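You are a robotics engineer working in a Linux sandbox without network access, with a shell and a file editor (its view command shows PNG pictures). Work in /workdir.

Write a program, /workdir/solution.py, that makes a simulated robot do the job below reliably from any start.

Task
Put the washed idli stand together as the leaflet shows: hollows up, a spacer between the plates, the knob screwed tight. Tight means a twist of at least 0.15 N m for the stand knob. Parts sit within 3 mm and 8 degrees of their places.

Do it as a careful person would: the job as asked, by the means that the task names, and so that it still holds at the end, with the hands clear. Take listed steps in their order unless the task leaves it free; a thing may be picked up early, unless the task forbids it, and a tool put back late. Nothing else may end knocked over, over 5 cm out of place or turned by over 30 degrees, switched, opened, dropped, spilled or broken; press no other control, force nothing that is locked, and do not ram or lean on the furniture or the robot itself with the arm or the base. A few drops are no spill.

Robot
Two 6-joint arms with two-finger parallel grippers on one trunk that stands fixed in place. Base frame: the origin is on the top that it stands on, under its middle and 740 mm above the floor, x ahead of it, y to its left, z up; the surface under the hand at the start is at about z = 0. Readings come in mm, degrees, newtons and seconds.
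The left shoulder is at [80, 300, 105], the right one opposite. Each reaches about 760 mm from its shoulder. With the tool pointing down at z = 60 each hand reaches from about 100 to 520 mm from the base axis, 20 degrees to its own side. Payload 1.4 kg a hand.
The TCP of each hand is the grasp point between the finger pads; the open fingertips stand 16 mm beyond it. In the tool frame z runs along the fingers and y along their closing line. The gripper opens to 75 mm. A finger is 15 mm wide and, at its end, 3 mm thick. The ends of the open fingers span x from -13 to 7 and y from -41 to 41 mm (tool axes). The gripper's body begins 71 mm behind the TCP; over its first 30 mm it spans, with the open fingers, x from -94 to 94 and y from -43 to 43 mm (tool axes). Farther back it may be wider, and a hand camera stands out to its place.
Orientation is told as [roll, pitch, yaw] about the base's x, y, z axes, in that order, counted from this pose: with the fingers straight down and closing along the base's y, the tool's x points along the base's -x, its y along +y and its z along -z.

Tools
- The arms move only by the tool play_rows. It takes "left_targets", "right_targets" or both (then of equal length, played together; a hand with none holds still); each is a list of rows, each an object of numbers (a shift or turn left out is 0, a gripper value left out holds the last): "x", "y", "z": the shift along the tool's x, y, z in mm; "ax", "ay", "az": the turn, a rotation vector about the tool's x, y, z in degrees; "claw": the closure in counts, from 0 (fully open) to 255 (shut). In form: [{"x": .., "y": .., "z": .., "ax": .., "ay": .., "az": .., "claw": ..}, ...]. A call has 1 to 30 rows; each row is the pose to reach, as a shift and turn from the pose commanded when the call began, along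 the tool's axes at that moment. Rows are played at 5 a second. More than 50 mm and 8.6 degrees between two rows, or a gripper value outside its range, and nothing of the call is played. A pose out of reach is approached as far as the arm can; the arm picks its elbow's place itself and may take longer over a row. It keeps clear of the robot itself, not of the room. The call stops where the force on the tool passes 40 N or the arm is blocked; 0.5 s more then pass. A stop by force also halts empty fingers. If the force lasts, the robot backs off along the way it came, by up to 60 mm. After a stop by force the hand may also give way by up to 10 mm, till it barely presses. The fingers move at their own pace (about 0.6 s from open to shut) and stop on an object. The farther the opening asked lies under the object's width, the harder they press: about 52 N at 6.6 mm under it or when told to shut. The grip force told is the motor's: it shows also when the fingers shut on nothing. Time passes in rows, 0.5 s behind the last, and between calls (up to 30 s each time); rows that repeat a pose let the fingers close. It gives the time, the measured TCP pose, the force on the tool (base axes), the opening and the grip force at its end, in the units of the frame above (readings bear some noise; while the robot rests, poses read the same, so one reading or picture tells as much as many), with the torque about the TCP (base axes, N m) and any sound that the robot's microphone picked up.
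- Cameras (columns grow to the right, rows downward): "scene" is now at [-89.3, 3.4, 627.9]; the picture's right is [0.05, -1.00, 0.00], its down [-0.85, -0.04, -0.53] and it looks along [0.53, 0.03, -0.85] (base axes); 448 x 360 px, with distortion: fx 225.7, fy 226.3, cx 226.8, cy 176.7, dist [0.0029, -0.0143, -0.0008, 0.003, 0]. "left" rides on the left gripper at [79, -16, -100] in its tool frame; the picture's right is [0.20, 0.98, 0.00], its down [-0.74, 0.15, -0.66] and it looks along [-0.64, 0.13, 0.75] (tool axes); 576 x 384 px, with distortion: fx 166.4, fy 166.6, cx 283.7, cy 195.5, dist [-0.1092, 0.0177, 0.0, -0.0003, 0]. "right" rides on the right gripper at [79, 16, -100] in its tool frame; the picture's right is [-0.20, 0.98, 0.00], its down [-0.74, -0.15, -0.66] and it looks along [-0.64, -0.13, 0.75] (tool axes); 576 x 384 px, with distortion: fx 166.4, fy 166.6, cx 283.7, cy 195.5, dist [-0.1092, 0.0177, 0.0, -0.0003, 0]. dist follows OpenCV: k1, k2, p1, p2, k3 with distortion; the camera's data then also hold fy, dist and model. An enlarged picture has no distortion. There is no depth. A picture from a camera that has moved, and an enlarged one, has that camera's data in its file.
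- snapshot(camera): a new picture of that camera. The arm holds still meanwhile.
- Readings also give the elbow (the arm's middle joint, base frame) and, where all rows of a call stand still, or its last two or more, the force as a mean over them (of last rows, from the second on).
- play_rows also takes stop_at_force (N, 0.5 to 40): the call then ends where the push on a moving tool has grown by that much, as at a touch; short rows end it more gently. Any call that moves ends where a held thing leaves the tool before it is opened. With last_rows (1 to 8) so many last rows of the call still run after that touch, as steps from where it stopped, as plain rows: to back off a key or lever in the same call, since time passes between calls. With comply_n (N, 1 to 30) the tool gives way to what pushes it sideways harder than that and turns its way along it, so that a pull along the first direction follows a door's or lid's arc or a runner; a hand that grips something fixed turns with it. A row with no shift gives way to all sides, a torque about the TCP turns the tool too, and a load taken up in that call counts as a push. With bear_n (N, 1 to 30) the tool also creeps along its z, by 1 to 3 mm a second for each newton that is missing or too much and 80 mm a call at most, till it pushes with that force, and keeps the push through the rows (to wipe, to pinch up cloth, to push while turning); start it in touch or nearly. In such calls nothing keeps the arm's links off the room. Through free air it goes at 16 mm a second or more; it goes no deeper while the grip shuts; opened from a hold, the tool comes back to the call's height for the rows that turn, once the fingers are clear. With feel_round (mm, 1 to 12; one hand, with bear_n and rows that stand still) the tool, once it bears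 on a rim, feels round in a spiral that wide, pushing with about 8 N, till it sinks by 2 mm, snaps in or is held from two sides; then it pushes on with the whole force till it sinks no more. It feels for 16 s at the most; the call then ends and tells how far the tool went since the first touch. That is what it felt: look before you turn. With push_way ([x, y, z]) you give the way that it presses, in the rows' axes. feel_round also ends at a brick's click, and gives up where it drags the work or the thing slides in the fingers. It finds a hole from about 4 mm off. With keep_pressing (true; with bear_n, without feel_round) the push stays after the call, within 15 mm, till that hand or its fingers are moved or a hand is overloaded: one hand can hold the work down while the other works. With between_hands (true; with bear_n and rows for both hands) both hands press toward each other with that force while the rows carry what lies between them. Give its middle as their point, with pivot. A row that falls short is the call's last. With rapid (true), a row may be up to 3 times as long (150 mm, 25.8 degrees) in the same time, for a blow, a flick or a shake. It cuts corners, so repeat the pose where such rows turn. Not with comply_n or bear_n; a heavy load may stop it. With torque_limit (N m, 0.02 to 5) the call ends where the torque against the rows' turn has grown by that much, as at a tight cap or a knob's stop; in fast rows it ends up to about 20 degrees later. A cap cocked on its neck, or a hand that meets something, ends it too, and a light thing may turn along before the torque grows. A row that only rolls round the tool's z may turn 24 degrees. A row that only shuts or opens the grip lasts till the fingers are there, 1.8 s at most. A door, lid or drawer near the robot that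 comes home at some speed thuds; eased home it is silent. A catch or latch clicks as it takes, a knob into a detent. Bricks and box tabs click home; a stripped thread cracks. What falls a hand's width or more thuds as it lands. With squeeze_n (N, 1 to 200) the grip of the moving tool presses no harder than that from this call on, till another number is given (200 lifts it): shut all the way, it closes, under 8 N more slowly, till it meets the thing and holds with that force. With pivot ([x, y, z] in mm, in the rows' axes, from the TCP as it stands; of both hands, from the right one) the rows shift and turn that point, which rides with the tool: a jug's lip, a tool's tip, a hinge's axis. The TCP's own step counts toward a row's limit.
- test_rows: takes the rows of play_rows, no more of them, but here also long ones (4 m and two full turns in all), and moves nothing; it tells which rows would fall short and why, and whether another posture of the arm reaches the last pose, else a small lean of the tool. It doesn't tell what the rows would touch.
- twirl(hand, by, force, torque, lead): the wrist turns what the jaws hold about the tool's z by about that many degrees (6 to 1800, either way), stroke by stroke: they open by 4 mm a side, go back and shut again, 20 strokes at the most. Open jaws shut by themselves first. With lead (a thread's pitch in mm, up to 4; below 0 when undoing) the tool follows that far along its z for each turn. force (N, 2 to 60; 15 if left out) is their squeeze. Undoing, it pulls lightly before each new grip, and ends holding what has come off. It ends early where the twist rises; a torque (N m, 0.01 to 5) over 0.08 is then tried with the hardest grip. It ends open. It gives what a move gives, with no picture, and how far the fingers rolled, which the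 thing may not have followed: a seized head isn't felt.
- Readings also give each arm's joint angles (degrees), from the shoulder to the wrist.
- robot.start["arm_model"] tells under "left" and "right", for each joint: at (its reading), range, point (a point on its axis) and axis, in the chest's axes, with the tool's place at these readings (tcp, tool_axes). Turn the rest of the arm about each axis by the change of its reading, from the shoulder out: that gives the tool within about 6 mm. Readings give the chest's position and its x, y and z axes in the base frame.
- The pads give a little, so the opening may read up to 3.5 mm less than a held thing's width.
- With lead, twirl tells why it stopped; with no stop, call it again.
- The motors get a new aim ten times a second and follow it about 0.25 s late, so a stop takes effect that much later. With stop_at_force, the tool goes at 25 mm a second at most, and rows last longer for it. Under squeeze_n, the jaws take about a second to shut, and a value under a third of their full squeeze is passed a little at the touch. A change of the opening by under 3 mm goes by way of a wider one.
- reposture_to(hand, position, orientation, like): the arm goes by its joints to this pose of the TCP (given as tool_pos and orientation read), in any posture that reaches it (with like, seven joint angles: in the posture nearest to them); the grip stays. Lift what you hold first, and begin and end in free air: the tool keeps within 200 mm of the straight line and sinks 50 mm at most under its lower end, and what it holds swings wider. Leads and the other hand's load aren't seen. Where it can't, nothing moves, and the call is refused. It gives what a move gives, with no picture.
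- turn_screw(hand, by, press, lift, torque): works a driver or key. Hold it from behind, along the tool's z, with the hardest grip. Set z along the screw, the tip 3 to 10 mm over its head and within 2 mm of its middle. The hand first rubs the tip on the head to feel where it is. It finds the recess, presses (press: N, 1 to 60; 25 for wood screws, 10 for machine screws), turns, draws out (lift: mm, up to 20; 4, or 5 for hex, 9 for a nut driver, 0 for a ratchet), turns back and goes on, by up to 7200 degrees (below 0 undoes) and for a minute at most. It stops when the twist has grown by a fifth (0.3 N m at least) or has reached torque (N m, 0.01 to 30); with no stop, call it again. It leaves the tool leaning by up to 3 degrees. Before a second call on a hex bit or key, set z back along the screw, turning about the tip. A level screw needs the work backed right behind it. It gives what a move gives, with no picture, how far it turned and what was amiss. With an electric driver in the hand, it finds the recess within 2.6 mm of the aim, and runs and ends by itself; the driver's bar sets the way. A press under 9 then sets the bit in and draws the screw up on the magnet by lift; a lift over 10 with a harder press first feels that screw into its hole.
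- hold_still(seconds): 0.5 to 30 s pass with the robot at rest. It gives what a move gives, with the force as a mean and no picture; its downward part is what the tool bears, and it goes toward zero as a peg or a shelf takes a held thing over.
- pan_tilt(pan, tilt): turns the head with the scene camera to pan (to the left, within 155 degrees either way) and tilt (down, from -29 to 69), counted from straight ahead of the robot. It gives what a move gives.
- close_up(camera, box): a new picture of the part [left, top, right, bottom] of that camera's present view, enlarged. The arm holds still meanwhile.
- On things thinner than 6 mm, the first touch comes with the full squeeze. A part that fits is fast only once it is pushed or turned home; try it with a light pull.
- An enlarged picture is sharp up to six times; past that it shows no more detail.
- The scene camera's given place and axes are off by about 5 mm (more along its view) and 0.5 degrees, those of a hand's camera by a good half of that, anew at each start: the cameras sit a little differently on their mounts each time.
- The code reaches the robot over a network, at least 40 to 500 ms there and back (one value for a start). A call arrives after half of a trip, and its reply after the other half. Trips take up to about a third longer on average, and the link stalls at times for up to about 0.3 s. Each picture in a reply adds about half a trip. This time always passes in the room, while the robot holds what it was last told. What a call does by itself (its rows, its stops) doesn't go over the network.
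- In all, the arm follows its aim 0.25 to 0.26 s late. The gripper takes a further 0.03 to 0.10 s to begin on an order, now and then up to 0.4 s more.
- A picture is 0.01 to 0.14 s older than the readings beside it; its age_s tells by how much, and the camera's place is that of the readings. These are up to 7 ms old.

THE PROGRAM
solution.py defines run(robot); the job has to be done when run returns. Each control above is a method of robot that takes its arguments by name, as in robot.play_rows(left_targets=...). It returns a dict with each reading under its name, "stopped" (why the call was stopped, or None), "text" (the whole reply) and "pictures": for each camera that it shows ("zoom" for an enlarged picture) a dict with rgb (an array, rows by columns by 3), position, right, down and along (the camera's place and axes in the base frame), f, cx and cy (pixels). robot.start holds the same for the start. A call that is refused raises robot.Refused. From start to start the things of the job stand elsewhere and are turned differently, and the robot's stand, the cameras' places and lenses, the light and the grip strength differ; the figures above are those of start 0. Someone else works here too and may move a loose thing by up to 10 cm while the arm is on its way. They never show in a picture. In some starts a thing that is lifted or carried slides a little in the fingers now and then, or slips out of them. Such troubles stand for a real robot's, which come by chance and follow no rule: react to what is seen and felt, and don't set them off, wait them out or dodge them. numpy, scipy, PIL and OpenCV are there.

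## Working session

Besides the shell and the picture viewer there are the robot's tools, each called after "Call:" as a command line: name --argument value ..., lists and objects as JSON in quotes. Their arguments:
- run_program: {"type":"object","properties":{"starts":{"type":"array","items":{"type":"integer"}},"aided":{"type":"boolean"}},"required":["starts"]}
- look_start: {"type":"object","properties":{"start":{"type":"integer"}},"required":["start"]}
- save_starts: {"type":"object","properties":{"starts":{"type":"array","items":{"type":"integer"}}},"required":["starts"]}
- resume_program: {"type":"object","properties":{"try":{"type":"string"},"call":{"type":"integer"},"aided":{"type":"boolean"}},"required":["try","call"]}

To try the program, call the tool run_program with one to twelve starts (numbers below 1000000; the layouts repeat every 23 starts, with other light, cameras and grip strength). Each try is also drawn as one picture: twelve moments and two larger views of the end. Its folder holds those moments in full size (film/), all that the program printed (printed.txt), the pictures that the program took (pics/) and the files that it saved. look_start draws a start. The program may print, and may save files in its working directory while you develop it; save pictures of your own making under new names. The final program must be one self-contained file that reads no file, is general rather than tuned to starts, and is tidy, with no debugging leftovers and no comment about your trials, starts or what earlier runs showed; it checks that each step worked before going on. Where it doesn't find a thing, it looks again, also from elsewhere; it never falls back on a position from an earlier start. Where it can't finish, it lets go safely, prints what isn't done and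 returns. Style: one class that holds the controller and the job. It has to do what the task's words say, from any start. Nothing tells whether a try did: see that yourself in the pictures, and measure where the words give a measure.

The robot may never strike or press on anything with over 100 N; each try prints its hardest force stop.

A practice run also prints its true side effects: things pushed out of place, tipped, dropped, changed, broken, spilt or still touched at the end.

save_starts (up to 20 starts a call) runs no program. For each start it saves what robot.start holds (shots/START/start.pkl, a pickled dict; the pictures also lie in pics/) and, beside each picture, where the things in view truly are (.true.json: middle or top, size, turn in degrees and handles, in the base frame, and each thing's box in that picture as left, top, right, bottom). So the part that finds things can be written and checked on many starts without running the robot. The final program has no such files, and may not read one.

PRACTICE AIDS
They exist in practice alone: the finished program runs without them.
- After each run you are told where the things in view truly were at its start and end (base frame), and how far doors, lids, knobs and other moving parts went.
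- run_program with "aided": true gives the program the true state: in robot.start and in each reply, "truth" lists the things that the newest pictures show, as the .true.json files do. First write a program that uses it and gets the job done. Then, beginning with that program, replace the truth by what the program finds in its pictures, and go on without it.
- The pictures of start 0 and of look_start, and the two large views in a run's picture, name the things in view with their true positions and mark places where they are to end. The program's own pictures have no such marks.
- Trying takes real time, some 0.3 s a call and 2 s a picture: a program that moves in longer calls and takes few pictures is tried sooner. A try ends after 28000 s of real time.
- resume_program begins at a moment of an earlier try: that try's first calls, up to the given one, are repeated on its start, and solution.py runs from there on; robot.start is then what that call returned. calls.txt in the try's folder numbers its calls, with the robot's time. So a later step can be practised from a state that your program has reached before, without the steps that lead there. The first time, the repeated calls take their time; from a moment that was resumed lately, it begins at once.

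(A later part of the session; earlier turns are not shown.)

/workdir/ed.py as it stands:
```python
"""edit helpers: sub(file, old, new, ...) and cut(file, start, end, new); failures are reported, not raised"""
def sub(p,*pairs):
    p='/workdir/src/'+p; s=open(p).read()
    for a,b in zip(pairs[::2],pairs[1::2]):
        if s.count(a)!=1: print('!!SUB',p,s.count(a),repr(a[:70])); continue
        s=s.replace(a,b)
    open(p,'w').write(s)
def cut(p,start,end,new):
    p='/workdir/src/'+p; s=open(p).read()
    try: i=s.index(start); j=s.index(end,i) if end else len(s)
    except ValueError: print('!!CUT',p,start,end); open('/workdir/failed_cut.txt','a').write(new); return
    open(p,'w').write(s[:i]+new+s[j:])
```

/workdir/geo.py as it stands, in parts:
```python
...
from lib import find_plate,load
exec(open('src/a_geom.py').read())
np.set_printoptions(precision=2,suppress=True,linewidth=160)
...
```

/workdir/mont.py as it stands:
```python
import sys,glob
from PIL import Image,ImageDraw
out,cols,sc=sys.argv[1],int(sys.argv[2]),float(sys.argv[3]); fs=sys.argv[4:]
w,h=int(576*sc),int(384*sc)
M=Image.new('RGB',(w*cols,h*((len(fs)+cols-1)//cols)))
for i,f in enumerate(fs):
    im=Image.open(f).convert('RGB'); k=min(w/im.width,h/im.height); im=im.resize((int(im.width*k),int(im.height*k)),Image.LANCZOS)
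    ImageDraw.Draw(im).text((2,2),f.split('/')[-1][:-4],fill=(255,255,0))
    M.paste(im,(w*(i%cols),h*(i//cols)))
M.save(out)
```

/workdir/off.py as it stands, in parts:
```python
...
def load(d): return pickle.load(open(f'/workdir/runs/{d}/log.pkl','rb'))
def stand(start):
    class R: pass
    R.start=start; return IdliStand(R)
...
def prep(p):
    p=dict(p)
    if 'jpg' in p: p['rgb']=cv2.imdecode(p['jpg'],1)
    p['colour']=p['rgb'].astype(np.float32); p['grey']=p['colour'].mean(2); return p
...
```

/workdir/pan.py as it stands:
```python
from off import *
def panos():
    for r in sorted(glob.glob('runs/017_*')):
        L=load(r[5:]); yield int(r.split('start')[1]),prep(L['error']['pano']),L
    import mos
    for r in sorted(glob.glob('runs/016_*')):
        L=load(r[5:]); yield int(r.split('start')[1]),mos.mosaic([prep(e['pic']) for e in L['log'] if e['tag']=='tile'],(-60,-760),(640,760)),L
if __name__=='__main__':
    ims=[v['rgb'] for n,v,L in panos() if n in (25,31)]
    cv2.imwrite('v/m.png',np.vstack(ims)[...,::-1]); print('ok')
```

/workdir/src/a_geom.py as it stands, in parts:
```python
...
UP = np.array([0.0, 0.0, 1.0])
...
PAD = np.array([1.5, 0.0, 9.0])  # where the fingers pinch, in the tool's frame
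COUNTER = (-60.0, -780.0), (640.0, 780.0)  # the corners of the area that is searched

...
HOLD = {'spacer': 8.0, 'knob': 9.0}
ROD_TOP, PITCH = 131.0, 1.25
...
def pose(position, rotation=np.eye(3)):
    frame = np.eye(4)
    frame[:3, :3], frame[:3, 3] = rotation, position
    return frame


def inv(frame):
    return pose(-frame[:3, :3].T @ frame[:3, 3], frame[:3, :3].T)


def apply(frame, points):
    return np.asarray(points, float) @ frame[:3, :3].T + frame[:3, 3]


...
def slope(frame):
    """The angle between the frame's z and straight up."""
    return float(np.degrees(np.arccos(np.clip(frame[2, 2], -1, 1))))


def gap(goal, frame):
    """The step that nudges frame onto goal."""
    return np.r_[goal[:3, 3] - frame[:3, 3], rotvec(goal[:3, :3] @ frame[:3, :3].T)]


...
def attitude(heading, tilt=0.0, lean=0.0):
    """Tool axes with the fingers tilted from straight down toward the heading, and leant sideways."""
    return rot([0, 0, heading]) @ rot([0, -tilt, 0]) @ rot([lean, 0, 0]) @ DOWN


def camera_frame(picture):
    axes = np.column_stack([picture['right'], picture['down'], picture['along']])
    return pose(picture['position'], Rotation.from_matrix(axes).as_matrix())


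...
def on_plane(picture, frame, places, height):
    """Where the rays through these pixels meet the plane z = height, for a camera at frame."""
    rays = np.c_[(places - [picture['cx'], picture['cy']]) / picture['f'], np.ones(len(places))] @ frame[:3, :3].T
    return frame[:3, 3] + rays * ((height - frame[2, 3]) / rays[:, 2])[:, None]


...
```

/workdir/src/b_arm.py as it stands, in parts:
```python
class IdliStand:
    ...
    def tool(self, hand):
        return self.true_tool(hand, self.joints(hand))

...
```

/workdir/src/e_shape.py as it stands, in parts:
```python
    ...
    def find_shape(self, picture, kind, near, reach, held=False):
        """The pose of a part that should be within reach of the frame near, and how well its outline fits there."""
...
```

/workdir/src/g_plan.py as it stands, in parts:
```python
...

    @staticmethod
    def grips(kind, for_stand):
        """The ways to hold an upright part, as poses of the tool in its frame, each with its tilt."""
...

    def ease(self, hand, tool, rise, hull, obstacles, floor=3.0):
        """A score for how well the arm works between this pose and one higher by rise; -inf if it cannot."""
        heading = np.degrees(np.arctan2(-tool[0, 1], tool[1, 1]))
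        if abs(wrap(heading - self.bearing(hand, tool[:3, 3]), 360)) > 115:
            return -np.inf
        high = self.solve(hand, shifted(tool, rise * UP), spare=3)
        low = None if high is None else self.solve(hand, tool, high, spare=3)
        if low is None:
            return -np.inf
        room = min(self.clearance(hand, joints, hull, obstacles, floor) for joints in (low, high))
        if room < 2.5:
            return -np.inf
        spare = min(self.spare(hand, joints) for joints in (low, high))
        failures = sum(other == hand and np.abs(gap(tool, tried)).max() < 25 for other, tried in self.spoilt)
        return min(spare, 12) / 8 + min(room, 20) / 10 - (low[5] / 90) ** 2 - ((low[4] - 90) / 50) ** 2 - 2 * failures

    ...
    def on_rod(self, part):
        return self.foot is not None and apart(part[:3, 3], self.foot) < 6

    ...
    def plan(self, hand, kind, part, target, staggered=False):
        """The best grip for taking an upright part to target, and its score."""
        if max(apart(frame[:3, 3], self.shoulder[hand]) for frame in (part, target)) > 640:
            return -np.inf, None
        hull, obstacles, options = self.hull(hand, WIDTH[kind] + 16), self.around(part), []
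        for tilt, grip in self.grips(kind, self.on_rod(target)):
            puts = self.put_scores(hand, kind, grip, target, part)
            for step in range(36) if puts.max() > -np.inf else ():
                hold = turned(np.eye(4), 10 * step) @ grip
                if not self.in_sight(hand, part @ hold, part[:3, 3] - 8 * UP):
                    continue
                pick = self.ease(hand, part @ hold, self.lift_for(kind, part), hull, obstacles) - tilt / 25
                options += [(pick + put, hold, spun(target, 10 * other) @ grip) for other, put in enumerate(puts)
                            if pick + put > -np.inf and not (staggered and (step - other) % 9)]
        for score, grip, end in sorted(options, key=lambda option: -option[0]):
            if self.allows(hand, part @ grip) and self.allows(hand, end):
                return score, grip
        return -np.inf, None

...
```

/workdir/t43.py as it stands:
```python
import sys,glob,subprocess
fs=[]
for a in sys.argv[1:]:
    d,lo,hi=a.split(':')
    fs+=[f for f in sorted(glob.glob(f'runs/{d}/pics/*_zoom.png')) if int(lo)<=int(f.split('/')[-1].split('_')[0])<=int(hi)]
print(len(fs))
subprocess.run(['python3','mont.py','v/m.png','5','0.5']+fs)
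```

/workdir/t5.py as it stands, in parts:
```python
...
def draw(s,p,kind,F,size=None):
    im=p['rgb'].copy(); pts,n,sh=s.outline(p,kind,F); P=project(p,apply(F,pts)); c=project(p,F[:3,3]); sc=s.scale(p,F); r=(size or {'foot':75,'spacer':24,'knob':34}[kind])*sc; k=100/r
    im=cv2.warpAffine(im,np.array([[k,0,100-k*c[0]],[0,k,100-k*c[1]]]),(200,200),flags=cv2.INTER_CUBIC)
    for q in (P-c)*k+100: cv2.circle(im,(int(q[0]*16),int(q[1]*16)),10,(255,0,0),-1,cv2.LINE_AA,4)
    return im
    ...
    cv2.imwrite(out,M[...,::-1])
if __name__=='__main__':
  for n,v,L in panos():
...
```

View /workdir/runs/040_start200/film.png

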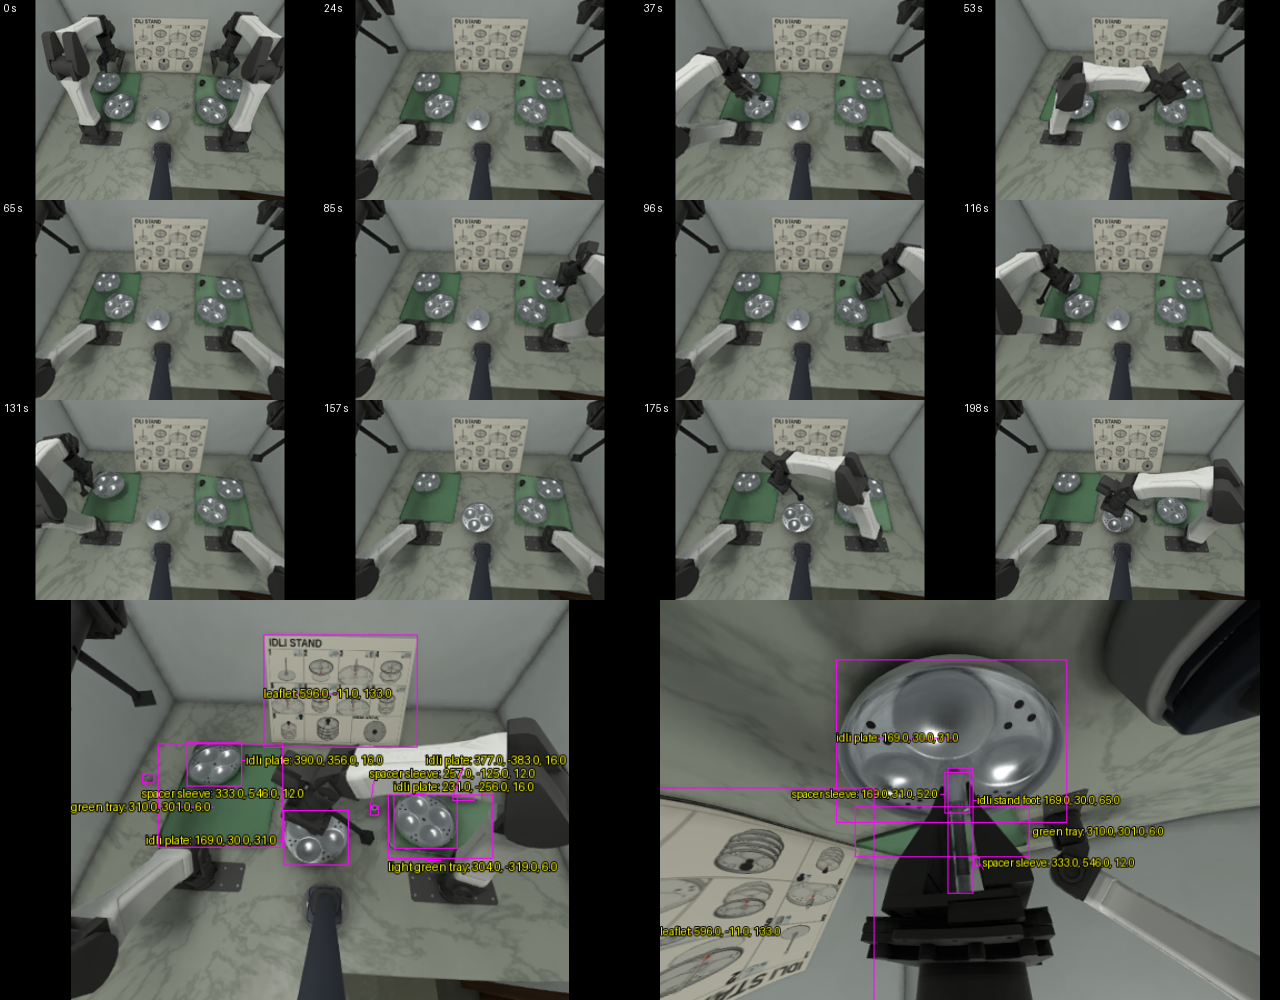

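View /workdir/runs/040_start200/z_right.png

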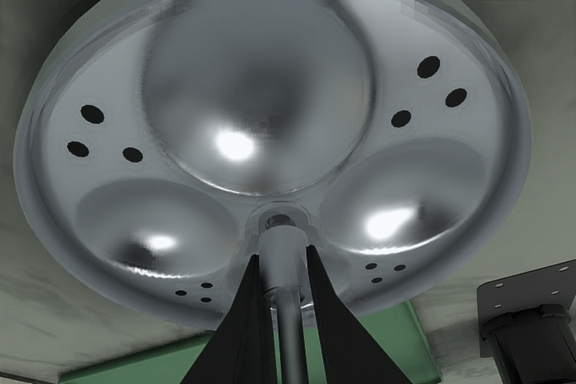

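```bash
cd /workdir && cat > t44.py <<'E'
from off import *
for d in sorted(glob.glob('runs/028_*')+glob.glob('runs/035_*')):
    L=load(d[5:]); s=stand(L['start']); s.error=L['error']; lines=open(d+'/notes.txt').read().split('\n'); out=[]
    for l in lines:
        w=l.split()
        if len(w)>4 and w[2]=='lower' and w[4]=='spacer':
            n=int(w[0]); h=w[3]; z=float(l.split(']')[0].split()[-1])
            if z<30: continue
            e=[e for e in L['log'] if e['n']<=n and e['tag']=='spacer:held'][-1]
            grip=inv(e['tool'][h])@e['seen']
            rs=[r for m,c,k,r in L['calls'] if m>n and 'left_opening' in r]
            last=[r for r,q in zip(rs,rs[1:]) if q[h+'_opening']>22][0]
            s.reading=last; T=s.tool(h); P=T@grip
            tip=apply(inv(T),e['foot']+ROD_TOP*UP)
            out.append('z%.0f gap%+.1f Fz%.0f tilt%.0f tip(%.0f,%.0f)'%(z,P[2,3]-z,last[h+'_ft_force'][2],180-slope(T),tip[0],tip[2]) if z<50 else 'gap%+.1f Fz%.0f'%(P[2,3]-z,last[h+'_ft_force'][2]))
    print(d[5:],' | '.join(out))
E
python3 t44.py
```

```text
028_start49 z45 gap+2.7 Fz6 tilt22 tip(-26,-63) | gap+0.6 Fz5 | gap+0.6 Fz1
028_start50 z45 gap+1.6 Fz-1 tilt21 tip(-25,-63) | gap+0.8 Fz-1 | gap+1.0 Fz0
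028_start51 z44 gap+2.1 Fz4 tilt21 tip(-26,-63) | gap+2.7 Fz0 | gap+1.3 Fz2
028_start52 z45 gap+2.0 Fz4 tilt21 tip(-27,-62) | gap+0.3 Fz-1 | gap+2.5 Fz-1
028_start53 z44 gap+2.9 Fz6 tilt20 tip(-25,-62) | gap+1.0 Fz1 | gap+0.9 Fz2
028_start86 z46 gap+1.8 Fz6 tilt21 tip(-27,-64) | gap+0.5 Fz4 | gap+0.7 Fz0
028_start87 z44 gap+2.9 Fz7 tilt21 tip(-23,-64) | gap+0.6 Fz3 | gap+0.5 Fz1
028_start88 z45 gap+2.8 Fz4 tilt21 tip(-27,-64) | gap+0.2 Fz-2 | gap+1.6 Fz-0
028_start89 z48 gap+0.3 Fz4 tilt30 tip(-37,-58) | gap+0.4 Fz2 | gap+0.5 Fz3
028_start90 z45 gap+1.5 Fz2 tilt40 tip(-48,-52) | gap+0.3 Fz-0 | gap+1.1 Fz-0
028_start91 z45 gap+0.9 Fz3 tilt19 tip(-24,-62) | gap+0.9 Fz-0 | gap+0.6 Fz2
028_start92 z46 gap+1.5 Fz4 tilt21 tip(-28,-62) | gap-0.0 Fz-1 | gap+0.5 Fz2
035_start100 z45 gap+2.0 Fz2 tilt20 tip(-24,-64) | gap+0.7 Fz4 | gap+0.1 Fz0
035_start101 z45 gap+0.3 Fz1 tilt20 tip(-26,-65)
035_start102 z45 gap+2.3 Fz6 tilt21 tip(-26,-64) | gap+0.4 Fz1 | gap+2.7 Fz-0
035_start103 z44 gap-0.2 Fz-0 tilt30 tip(-38,-59)
035_start94 z45 gap+0.8 Fz-0 tilt21 tip(-26,-64) | gap+0.9 Fz1 | gap+0.4 Fz0
035_start95 z45 gap+4.2 Fz10 tilt20 tip(-24,-63) | gap+0.4 Fz2
035_start96 z45 gap+0.9 Fz2 tilt21 tip(-27,-62) | gap+0.2 Fz1 | gap+1.0 Fz0
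035_start97 z45 gap+0.8 Fz1 tilt21 tip(-23,-64) | gap+0.9 Fz2 | gap+0.4 Fz2
035_start98 z44 gap+0.7 Fz2 tilt21 tip(-27,-62) | gap+0.7 Fz0 | gap+0.8 Fz-1
035_start99 z45 gap+5.1 Fz12 tilt21 tip(-25,-64) | gap+0.4 Fz2 | gap+1.9 Fz-0
```

```bash
cd /workdir; cat > p1.py <<'E'
from ed import *
cut('g_plan.py','''    @staticmethod
    def grips(''','    def ease(','''    def grips(self, kind, target):
        """The ways to hold an upright part for target, as poses of the tool in its frame, each with its tilt."""
        for tilt in (14, 22, 30, 38) if kind == 'plate' else (22, 30, 38) if self.on_rod(target) else (8, 22, 30, 38, 45):
            axes = attitude(0, tilt)
            if kind == 'plate':
                yield from ((tilt, pose([0, side * 78, 7.5] - axes @ [2.5, 0, 11], axes)) for side in (-1, 1))
                continue
            grip = pose(HOLD[kind] * UP - axes @ PAD, axes)
            if not self.on_rod(target) or apply(inv(target @ grip), self.foot + ROD_TOP * UP)[2] > -THROAT:
                yield tilt, grip

''')
sub('g_plan.py','self.grips(kind, self.on_rod(target))','self.grips(kind, target)',
'''        for tilt in (14, 22, 30, 38) if kind == 'plate' else (22, 30, 38) if self.on_rod(target) else (8, 22, 30, 38, 45):
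''','''        on_rod = self.on_rod(target)
        for tilt in (14, 22, 30, 38) if kind == 'plate' else (22, 30, 38) if on_rod else (8, 22, 30, 38, 45):
''','if not self.on_rod(target) or apply','if not on_rod or apply')
sub('a_geom.py',"COUNTER = (","THROAT = 61.0  # the free depth between the fingers behind the TCP\nCOUNTER = (")
E
python3 p1.py; cat > solution.py <<'E'
def run(robot):
    print(robot.start['text'][:700])
    import cv2
    cv2.imwrite('z_scene.png',robot.close_up(camera='scene',box=[215,95,295,160])['pictures']['zoom']['rgb'][...,::-1])
E
python3 t43.py 039_start207:470:600 039_start210:205:222 
```

```text
77
```

Call:
resume_program --try "039_start203" --call 424

```text
start 203: the program ran to its end; ended at 409 s after 1 calls; force stops 0; side effects: idli spacer0 is still touched; picture: runs/041_start203/film.png
truly, at the start (base frame, mm): idli stand foot middle [403.0, -57.0, 65.0], turned -170.0 degrees; idli plate middle [290.0, 215.0, 16.0], turned -90.0 degrees; spacer sleeve middle [322.0, 484.0, 12.0], turned -107.0 degrees; idli plate middle [290.0, -315.0, 16.0], turned -70.0 degrees; spacer sleeve middle [133.0, -490.0, 12.0], turned 71.0 degrees; idli plate middle [472.0, 323.0, 17.0], turned -83.0 degrees; spacer sleeve middle [407.0, 72.0, 12.0], turned 114.0 degrees; idli plate middle [450.0, -425.0, 16.0], turned -30.0 degrees; stand knob middle [473.0, -261.0, 24.0], turned 125.0 degrees; green tray middle [370.0, 270.0, 6.0], turned -90.0 degrees; light green tray middle [370.0, -370.0, 6.0], turned -90.0 degrees; leaflet middle [645.0, -50.0, 133.0], turned -90.0 degrees
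truly, at the end (base frame, mm): idli stand foot middle [403.0, -57.0, 65.0], turned -170.0 degrees; idli plate middle [403.0, -56.0, 58.0], turned -75.0 degrees; spacer sleeve middle [403.0, -55.0, 136.0], turned 157.0 degrees; idli plate middle [403.0, -57.0, 31.0], turned -30.0 degrees; idli plate middle [472.0, 323.0, 17.0], turned -83.0 degrees; spacer sleeve middle [404.0, -57.0, 45.0], turned 104.0 degrees; idli plate middle [404.0, -56.0, 85.0], turned 60.0 degrees; stand knob middle [473.0, -261.0, 24.0], turned 125.0 degrees; leaflet middle [645.0, -50.0, 133.0], turned -90.0 degrees; light green tray middle [370.0, -370.0, 6.0], turned -90.0 degrees; green tray middle [370.0, 270.0, 6.0], turned -90.0 degrees
time: 409.1
left_tool_pos: [402.1, -54.8, 154.7]
left_orientation: [3.0, -44.3, -48.4]
left_ft_force: [0.7, -1.2, 0.7]
left_torque: [0.0, 0.0, -0.01]
left_opening: 15.6
left_grasp_force: 52.4
left_joint angles: [46.8, 18.6, 0.0, 84.7, 32.3, 91.8, -1.2]
left_elbow: [130.0, 222.3, 357.3]
right_tool_pos: [319.3, -303.0, 486.2]
right_orientation: [-179.9, -75.3, 179.9]
right_ft_force: [0.0, -0.3, -0.5]
right_torque: [-0.02, -0.04, -0.04]
right_opening: 17.0
right_grasp_force: 0.0
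right_joint angles: [-2.1, -44.7, 0.0, 104.6, 15.4, 88.0, 0.5]
right_elbow: [-107.0, -292.5, 294.0]
left joints allow a turn about the tool's z of: [120.0, -120.0]
chest position: [0.2, -0.1, 105.0]
chest axes: [[1.0, 0
```

```bash
cd /workdir && cp final_039.py solution.py; cat > t43.py <<'E'
import sys,glob,subprocess,json
fs=[]
for a in sys.argv[1:]:
    d,lo,hi=a.split(':')
    for f in sorted(glob.glob(f'runs/{d}/pics/*_zoom.png')):
        j=json.load(open(f[:-3]+'json'))
        if int(lo)<=int(f.split('/')[-1].split('_')[0])<=int(hi) and (j['position'][2]<500 or j['f']>1100): fs.append(f)
print(len(fs))
subprocess.run(['python3','mont.py','v/m.png','5','0.5']+fs)
E
python3 t43.py 039_start207:478:620 039_start210:200:216 039_start211:375:400
```

```text
30
```

View /workdir/v/m.png

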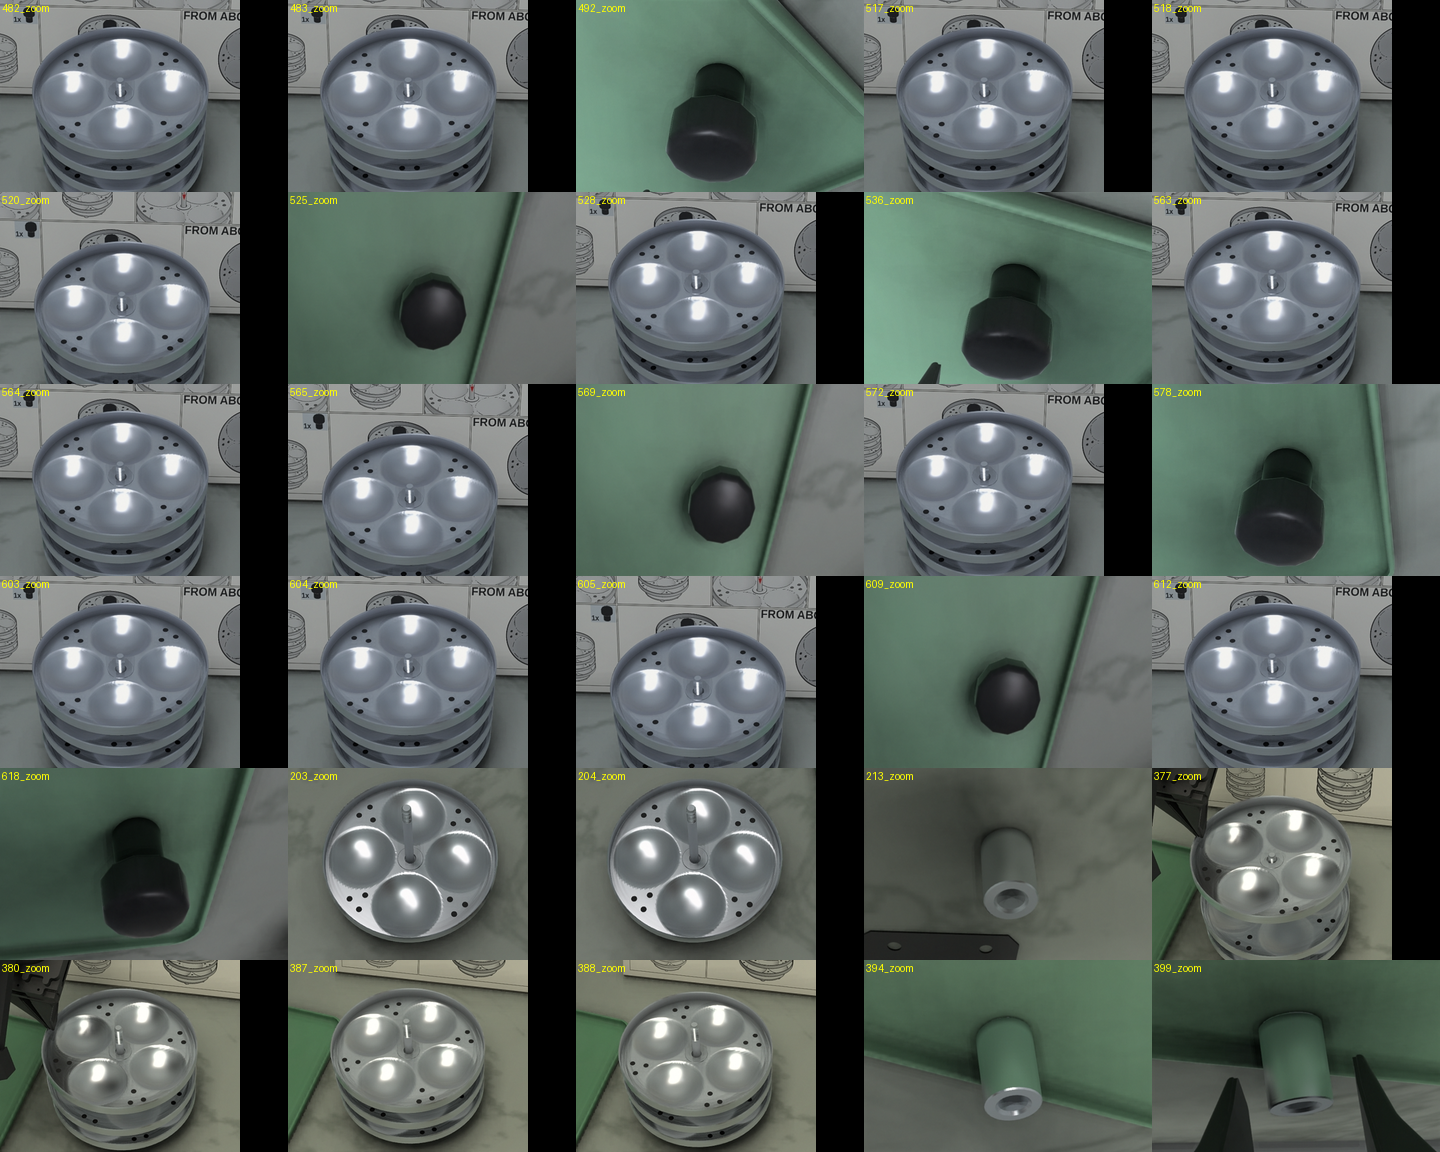

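```bash
cd /workdir && ls runs/041_start203 runs/041_start203/pics; python3 - <<'E'
import json,glob
for f in sorted(glob.glob('/workdir/runs/039_start203/pics/*_zoom.json')):
    n=int(f.split('/')[-1].split('_')[0]); j=json.load(open(f))
    if 395<=n<=480 and j['position'][2]<500: print(n,j['position'],j['along'],round(j['f']))
E
sed -n 350,380p runs/039_start203/calls.txt | awk '{printf "%s:%s:%s ", $1,$2,substr($4,1,4)}'
```

```text
runs/041_start203:
calls.txt
film
film.png
pics
printed.txt
solution.py
z_scene.png

runs/041_start203/pics:
466_zoom.json
466_zoom.png
396 [249.8, 377.5, 99.5] [0.546, 0.8192, -0.1751] 914
402 [247.7, 380.6, 57.0] [0.5392, 0.8227, -0.1798] 976
405 [245.7, 379.9, 91.5] [0.5355, 0.8221, -0.193] 975
410 [303.1, 21.2, 203.6] [0.7851, -0.6014, -0.1482] 355
411 [303.6, 21.6, 203.6] [0.7849, -0.6016, -0.1482] 976
413 [305.1, 19.3, 194.2] [0.7772, -0.6123, -0.1449] 344
414 [305.1, 19.4, 194.2] [0.7772, -0.6123, -0.1449] 977
423 [306.2, 16.9, 180.9] [0.7819, -0.6145, -0.1043] 977
425 [303.3, 21.1, 186.7] [0.7762, -0.6088, -0.1641] 976
428 [305.3, 21.6, 189.6] [0.7794, -0.6145, -0.1217] 346
429 [305.2, 21.5, 189.4] [0.7796, -0.6141, -0.1226] 976
436 [307.0, 21.7, 179.8] [0.7821, -0.616, -0.0945] 976
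438 [302.7, 25.3, 188.2] [0.7741, -0.6145, -0.1527] 976
441 [306.1, 19.5, 190.8] [0.7812, -0.6135, -0.1156] 350
442 [306.3, 19.7, 190.9] [0.7811, -0.6137, -0.1151] 976
451 [307.8, 17.9, 177.3] [0.7813, -0.6196, -0.0749] 976
453 [300.6, 23.5, 185.9] [0.7755, -0.6143, -0.1456] 976
456 [301.5, 23.5, 187.4] [0.7815, -0.617, -0.0929] 350
457 [301.2, 23.9, 187.4] [0.7815, -0.6169, -0.0935] 976
465 [302.7, 24.9, 171.1] [0.7806, -0.6195, -0.0835] 976
350:339.5:test 351:343.1:play 352:343.3:clos 353:343.5:clos 354:344.5:test 355:344.6:test 356:346.0:play 357:346.1:test 358:350.0:play 359:350.1:clos 360:351.4:play 361:352.3:play 362:353.5:play 363:354.4:play 364:355.2:play 365:355.3:clos 366:356.6:play 367:357.9:play 368:358.0:clos 369:358.6:test 370:358.8:test 371:363.4:play 372:363.5:clos 373:363.8:clos 374:364.9:play 375:365.0:clos 376:365.3:clos 377:366.4:play 378:367.2:play 379:368.1:play 380:368.9:play 
```

```bash
cd /workdir && cat > t45.py <<'E'
from off import *
from t5 import draw
def pic(d,n):
    j=json.load(open(f'runs/{d}/pics/{n:03d}_zoom.json')); j={k:np.array(v) if isinstance(v,list) else v for k,v in j.items()}
    j['rgb']=cv2.imread(f'runs/{d}/pics/{n:03d}_zoom.png')[...,::-1].copy(); j['frame']=camera_frame(j); return prep(j)
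if __name__=='__main__':
    s=stand(load('028_start49')['start']); ims=[]; lab=[]
    for n in (492,536,578,618):
        p=pic('039_start207',n)
        c=p['frame'][:3,3]; near=pose(on_plane(p,p['frame'],np.array([[288.,192]]),23.5)[0])
        f,q=s.find_shape(p,'knob',near,10); print(n,'centre of the picture',near[:3,3],'fit',gap(f,near),'q%.2f'%q,p['along'])
        ims.append(draw(s,p,'knob',f)); lab.append(n)
        g=f
        for _ in range(4): g,q=s.find_shape(p,'knob',g,10,held=True)
        print('   free fit',gap(g,near),'q%.2f'%q); ims.append(draw(s,p,'knob',g)); lab.append(n)
    p=pic('039_start203',402); near=pose(on_plane(p,p['frame'],np.array([[288.,192]]),12)[0]); g=s.find_shape(p,'spacer',near,10)[0]
    for _ in range(3): g,q=s.find_shape(p,'spacer',g,10,held=True)
    print(gap(g,near),q); rel=inv(p['frame'])@g; ims.append(draw(s,p,'spacer',g)); lab.append(402); r0=rel
    for n in (405,411,414,423,425,429,436,438,442,451,453,457,465):
        p=pic('039_start203',n); g,q=s.find_shape(p,'spacer',p['frame']@rel,10,held=True); rel=inv(p['frame'])@g
        print(n,gap(g,p['frame']@r0),'q%.2f'%q); ims.append(draw(s,p,'spacer',g)); lab.append(n)
    M=np.zeros((600,1600,3),np.uint8)
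    for i,im in enumerate(ims): cv2.putText(im,str(lab[i]),(2,12),0,.4,(255,255,0)); M[i//8*200:i//8*200+200,i%8*200:i%8*200+200]=im
    cv2.imwrite('v/m.png',M[...,::-1])
E
python3 t45.py
```

```text
492 centre of the picture [ 369.98 -155.44   23.5 ] fit [  9.41 -11.69   0.1   -0.     0.    -0.  ] q0.35 [ 0.7  -0.65 -0.3 ]
   free fit [ 3.52 -3.76  9.31 -2.59 -0.03 -0.29] q0.75
536 centre of the picture [ 368.77 -151.75   23.5 ] fit [ 6.15 -9.85  0.02  0.    0.    0.  ] q0.18 [ 0.29 -0.91 -0.3 ]
   free fit [ 4.79 -5.91 10.6  -3.98 -0.64 -0.07] q0.81
578 centre of the picture [ 368.37 -154.93   23.5 ] fit [12.94 -7.72  0.16 -0.    0.   -0.  ] q0.37 [ 0.92 -0.22 -0.33]
   free fit [10.01 -6.09  3.91 -3.03  0.46 -0.01] q0.48
618 centre of the picture [ 367.   -146.69   23.5 ] fit [ 9.84  0.79 -0.26 -0.    0.   -0.  ] q0.61 [ 0.95  0.22 -0.22]
   free fit [11.79  1.21 -1.94 -0.42  1.76 -0.22] q0.80
[1.51 0.8  2.74 1.7  0.34 0.1 ] 0.9783712987896288
405 [-1.16  1.12  0.   -0.31  0.35  0.11] q0.77
411 [ 1.17  1.16  0.1  -0.11  0.36  0.12] q0.76
414 [ 1.22  1.13  0.06 -0.29  0.4   0.13] q0.76
423 [ 1.17  1.22 -0.29  0.54  1.39  0.16] q0.45
425 [ 1.41  1.   -0.28  0.79  1.96  0.21] q0.65
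429 [ 1.71  0.82 -0.32  0.91  2.63  0.2 ] q0.65
436 [ 1.93  0.67 -0.31  1.22  3.35  0.18] q0.69
438 [ 4.48 -1.37 -1.7   0.16  3.3   0.19] q0.71
442 [ 1.87  0.76 -0.45  0.52  3.28  0.18] q0.73
451 [ 2.07  0.57 -0.46  0.67  3.18  0.13] q0.64
453 [ 2.19  0.45 -0.56  0.75  3.12  0.28] q0.69
457 [ 2.31  0.38 -0.54  0.73  3.07  0.19] q0.62
465 [-0.4   2.57  0.62  1.27  2.96  0.36] q0.69
```

```bash
cd /workdir && cmp solution.py final_039.py && echo same && wc solution.py && awk 'length>120' solution.py | wc -l && grep -n "open(\|truth\|pickle\|imwrite\|\.save(" solution.py; ls
```

```text
same
 1833 11924 97941 solution.py
0
__pycache__
an2.py
an3.py
an4.py
an5.py
an6.py
an7.py
build.sh
dbg.py
dropdbg.py
dry.py
ed.py
exp.py
exp1.py
exp10.py
exp11.py
exp2.py
exp3.py
exp4.py
exp5.py
exp6.py
exp7.py
exp8.py
exp9.py
exp_res.py
final_039.py
geo.py
good_dbg_028.py
lay.pkl
lay.py
lib.py
ls_log.py
mkres.py
mkres2.py
mont.py
mos.py
off.py
p1.py
pan.py
par.sh
pics
runs
shots
solution.py
src
src_old1
src_old2
src_old3
src_old4
src_old5
start0
t1.py
t10.py
t11.py
t12.py
t13.py
t2.py
t20.py
t21.py
t22.py
t23.py
t24.py
t25.py
t26.py
t27.py
t28.py
t29.py
t3.py
t30.py
t31.py
t32.py
t33.py
t34.py
t35.py
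t36.py
t37.py
t38.py
t39.py
t4.py
t40.py
t41.py
t42.py
t43.py
t44.py
t45.py
t5.py
t6.py
t7.py
t8.py
t9.py
v
zooms.pkl
```

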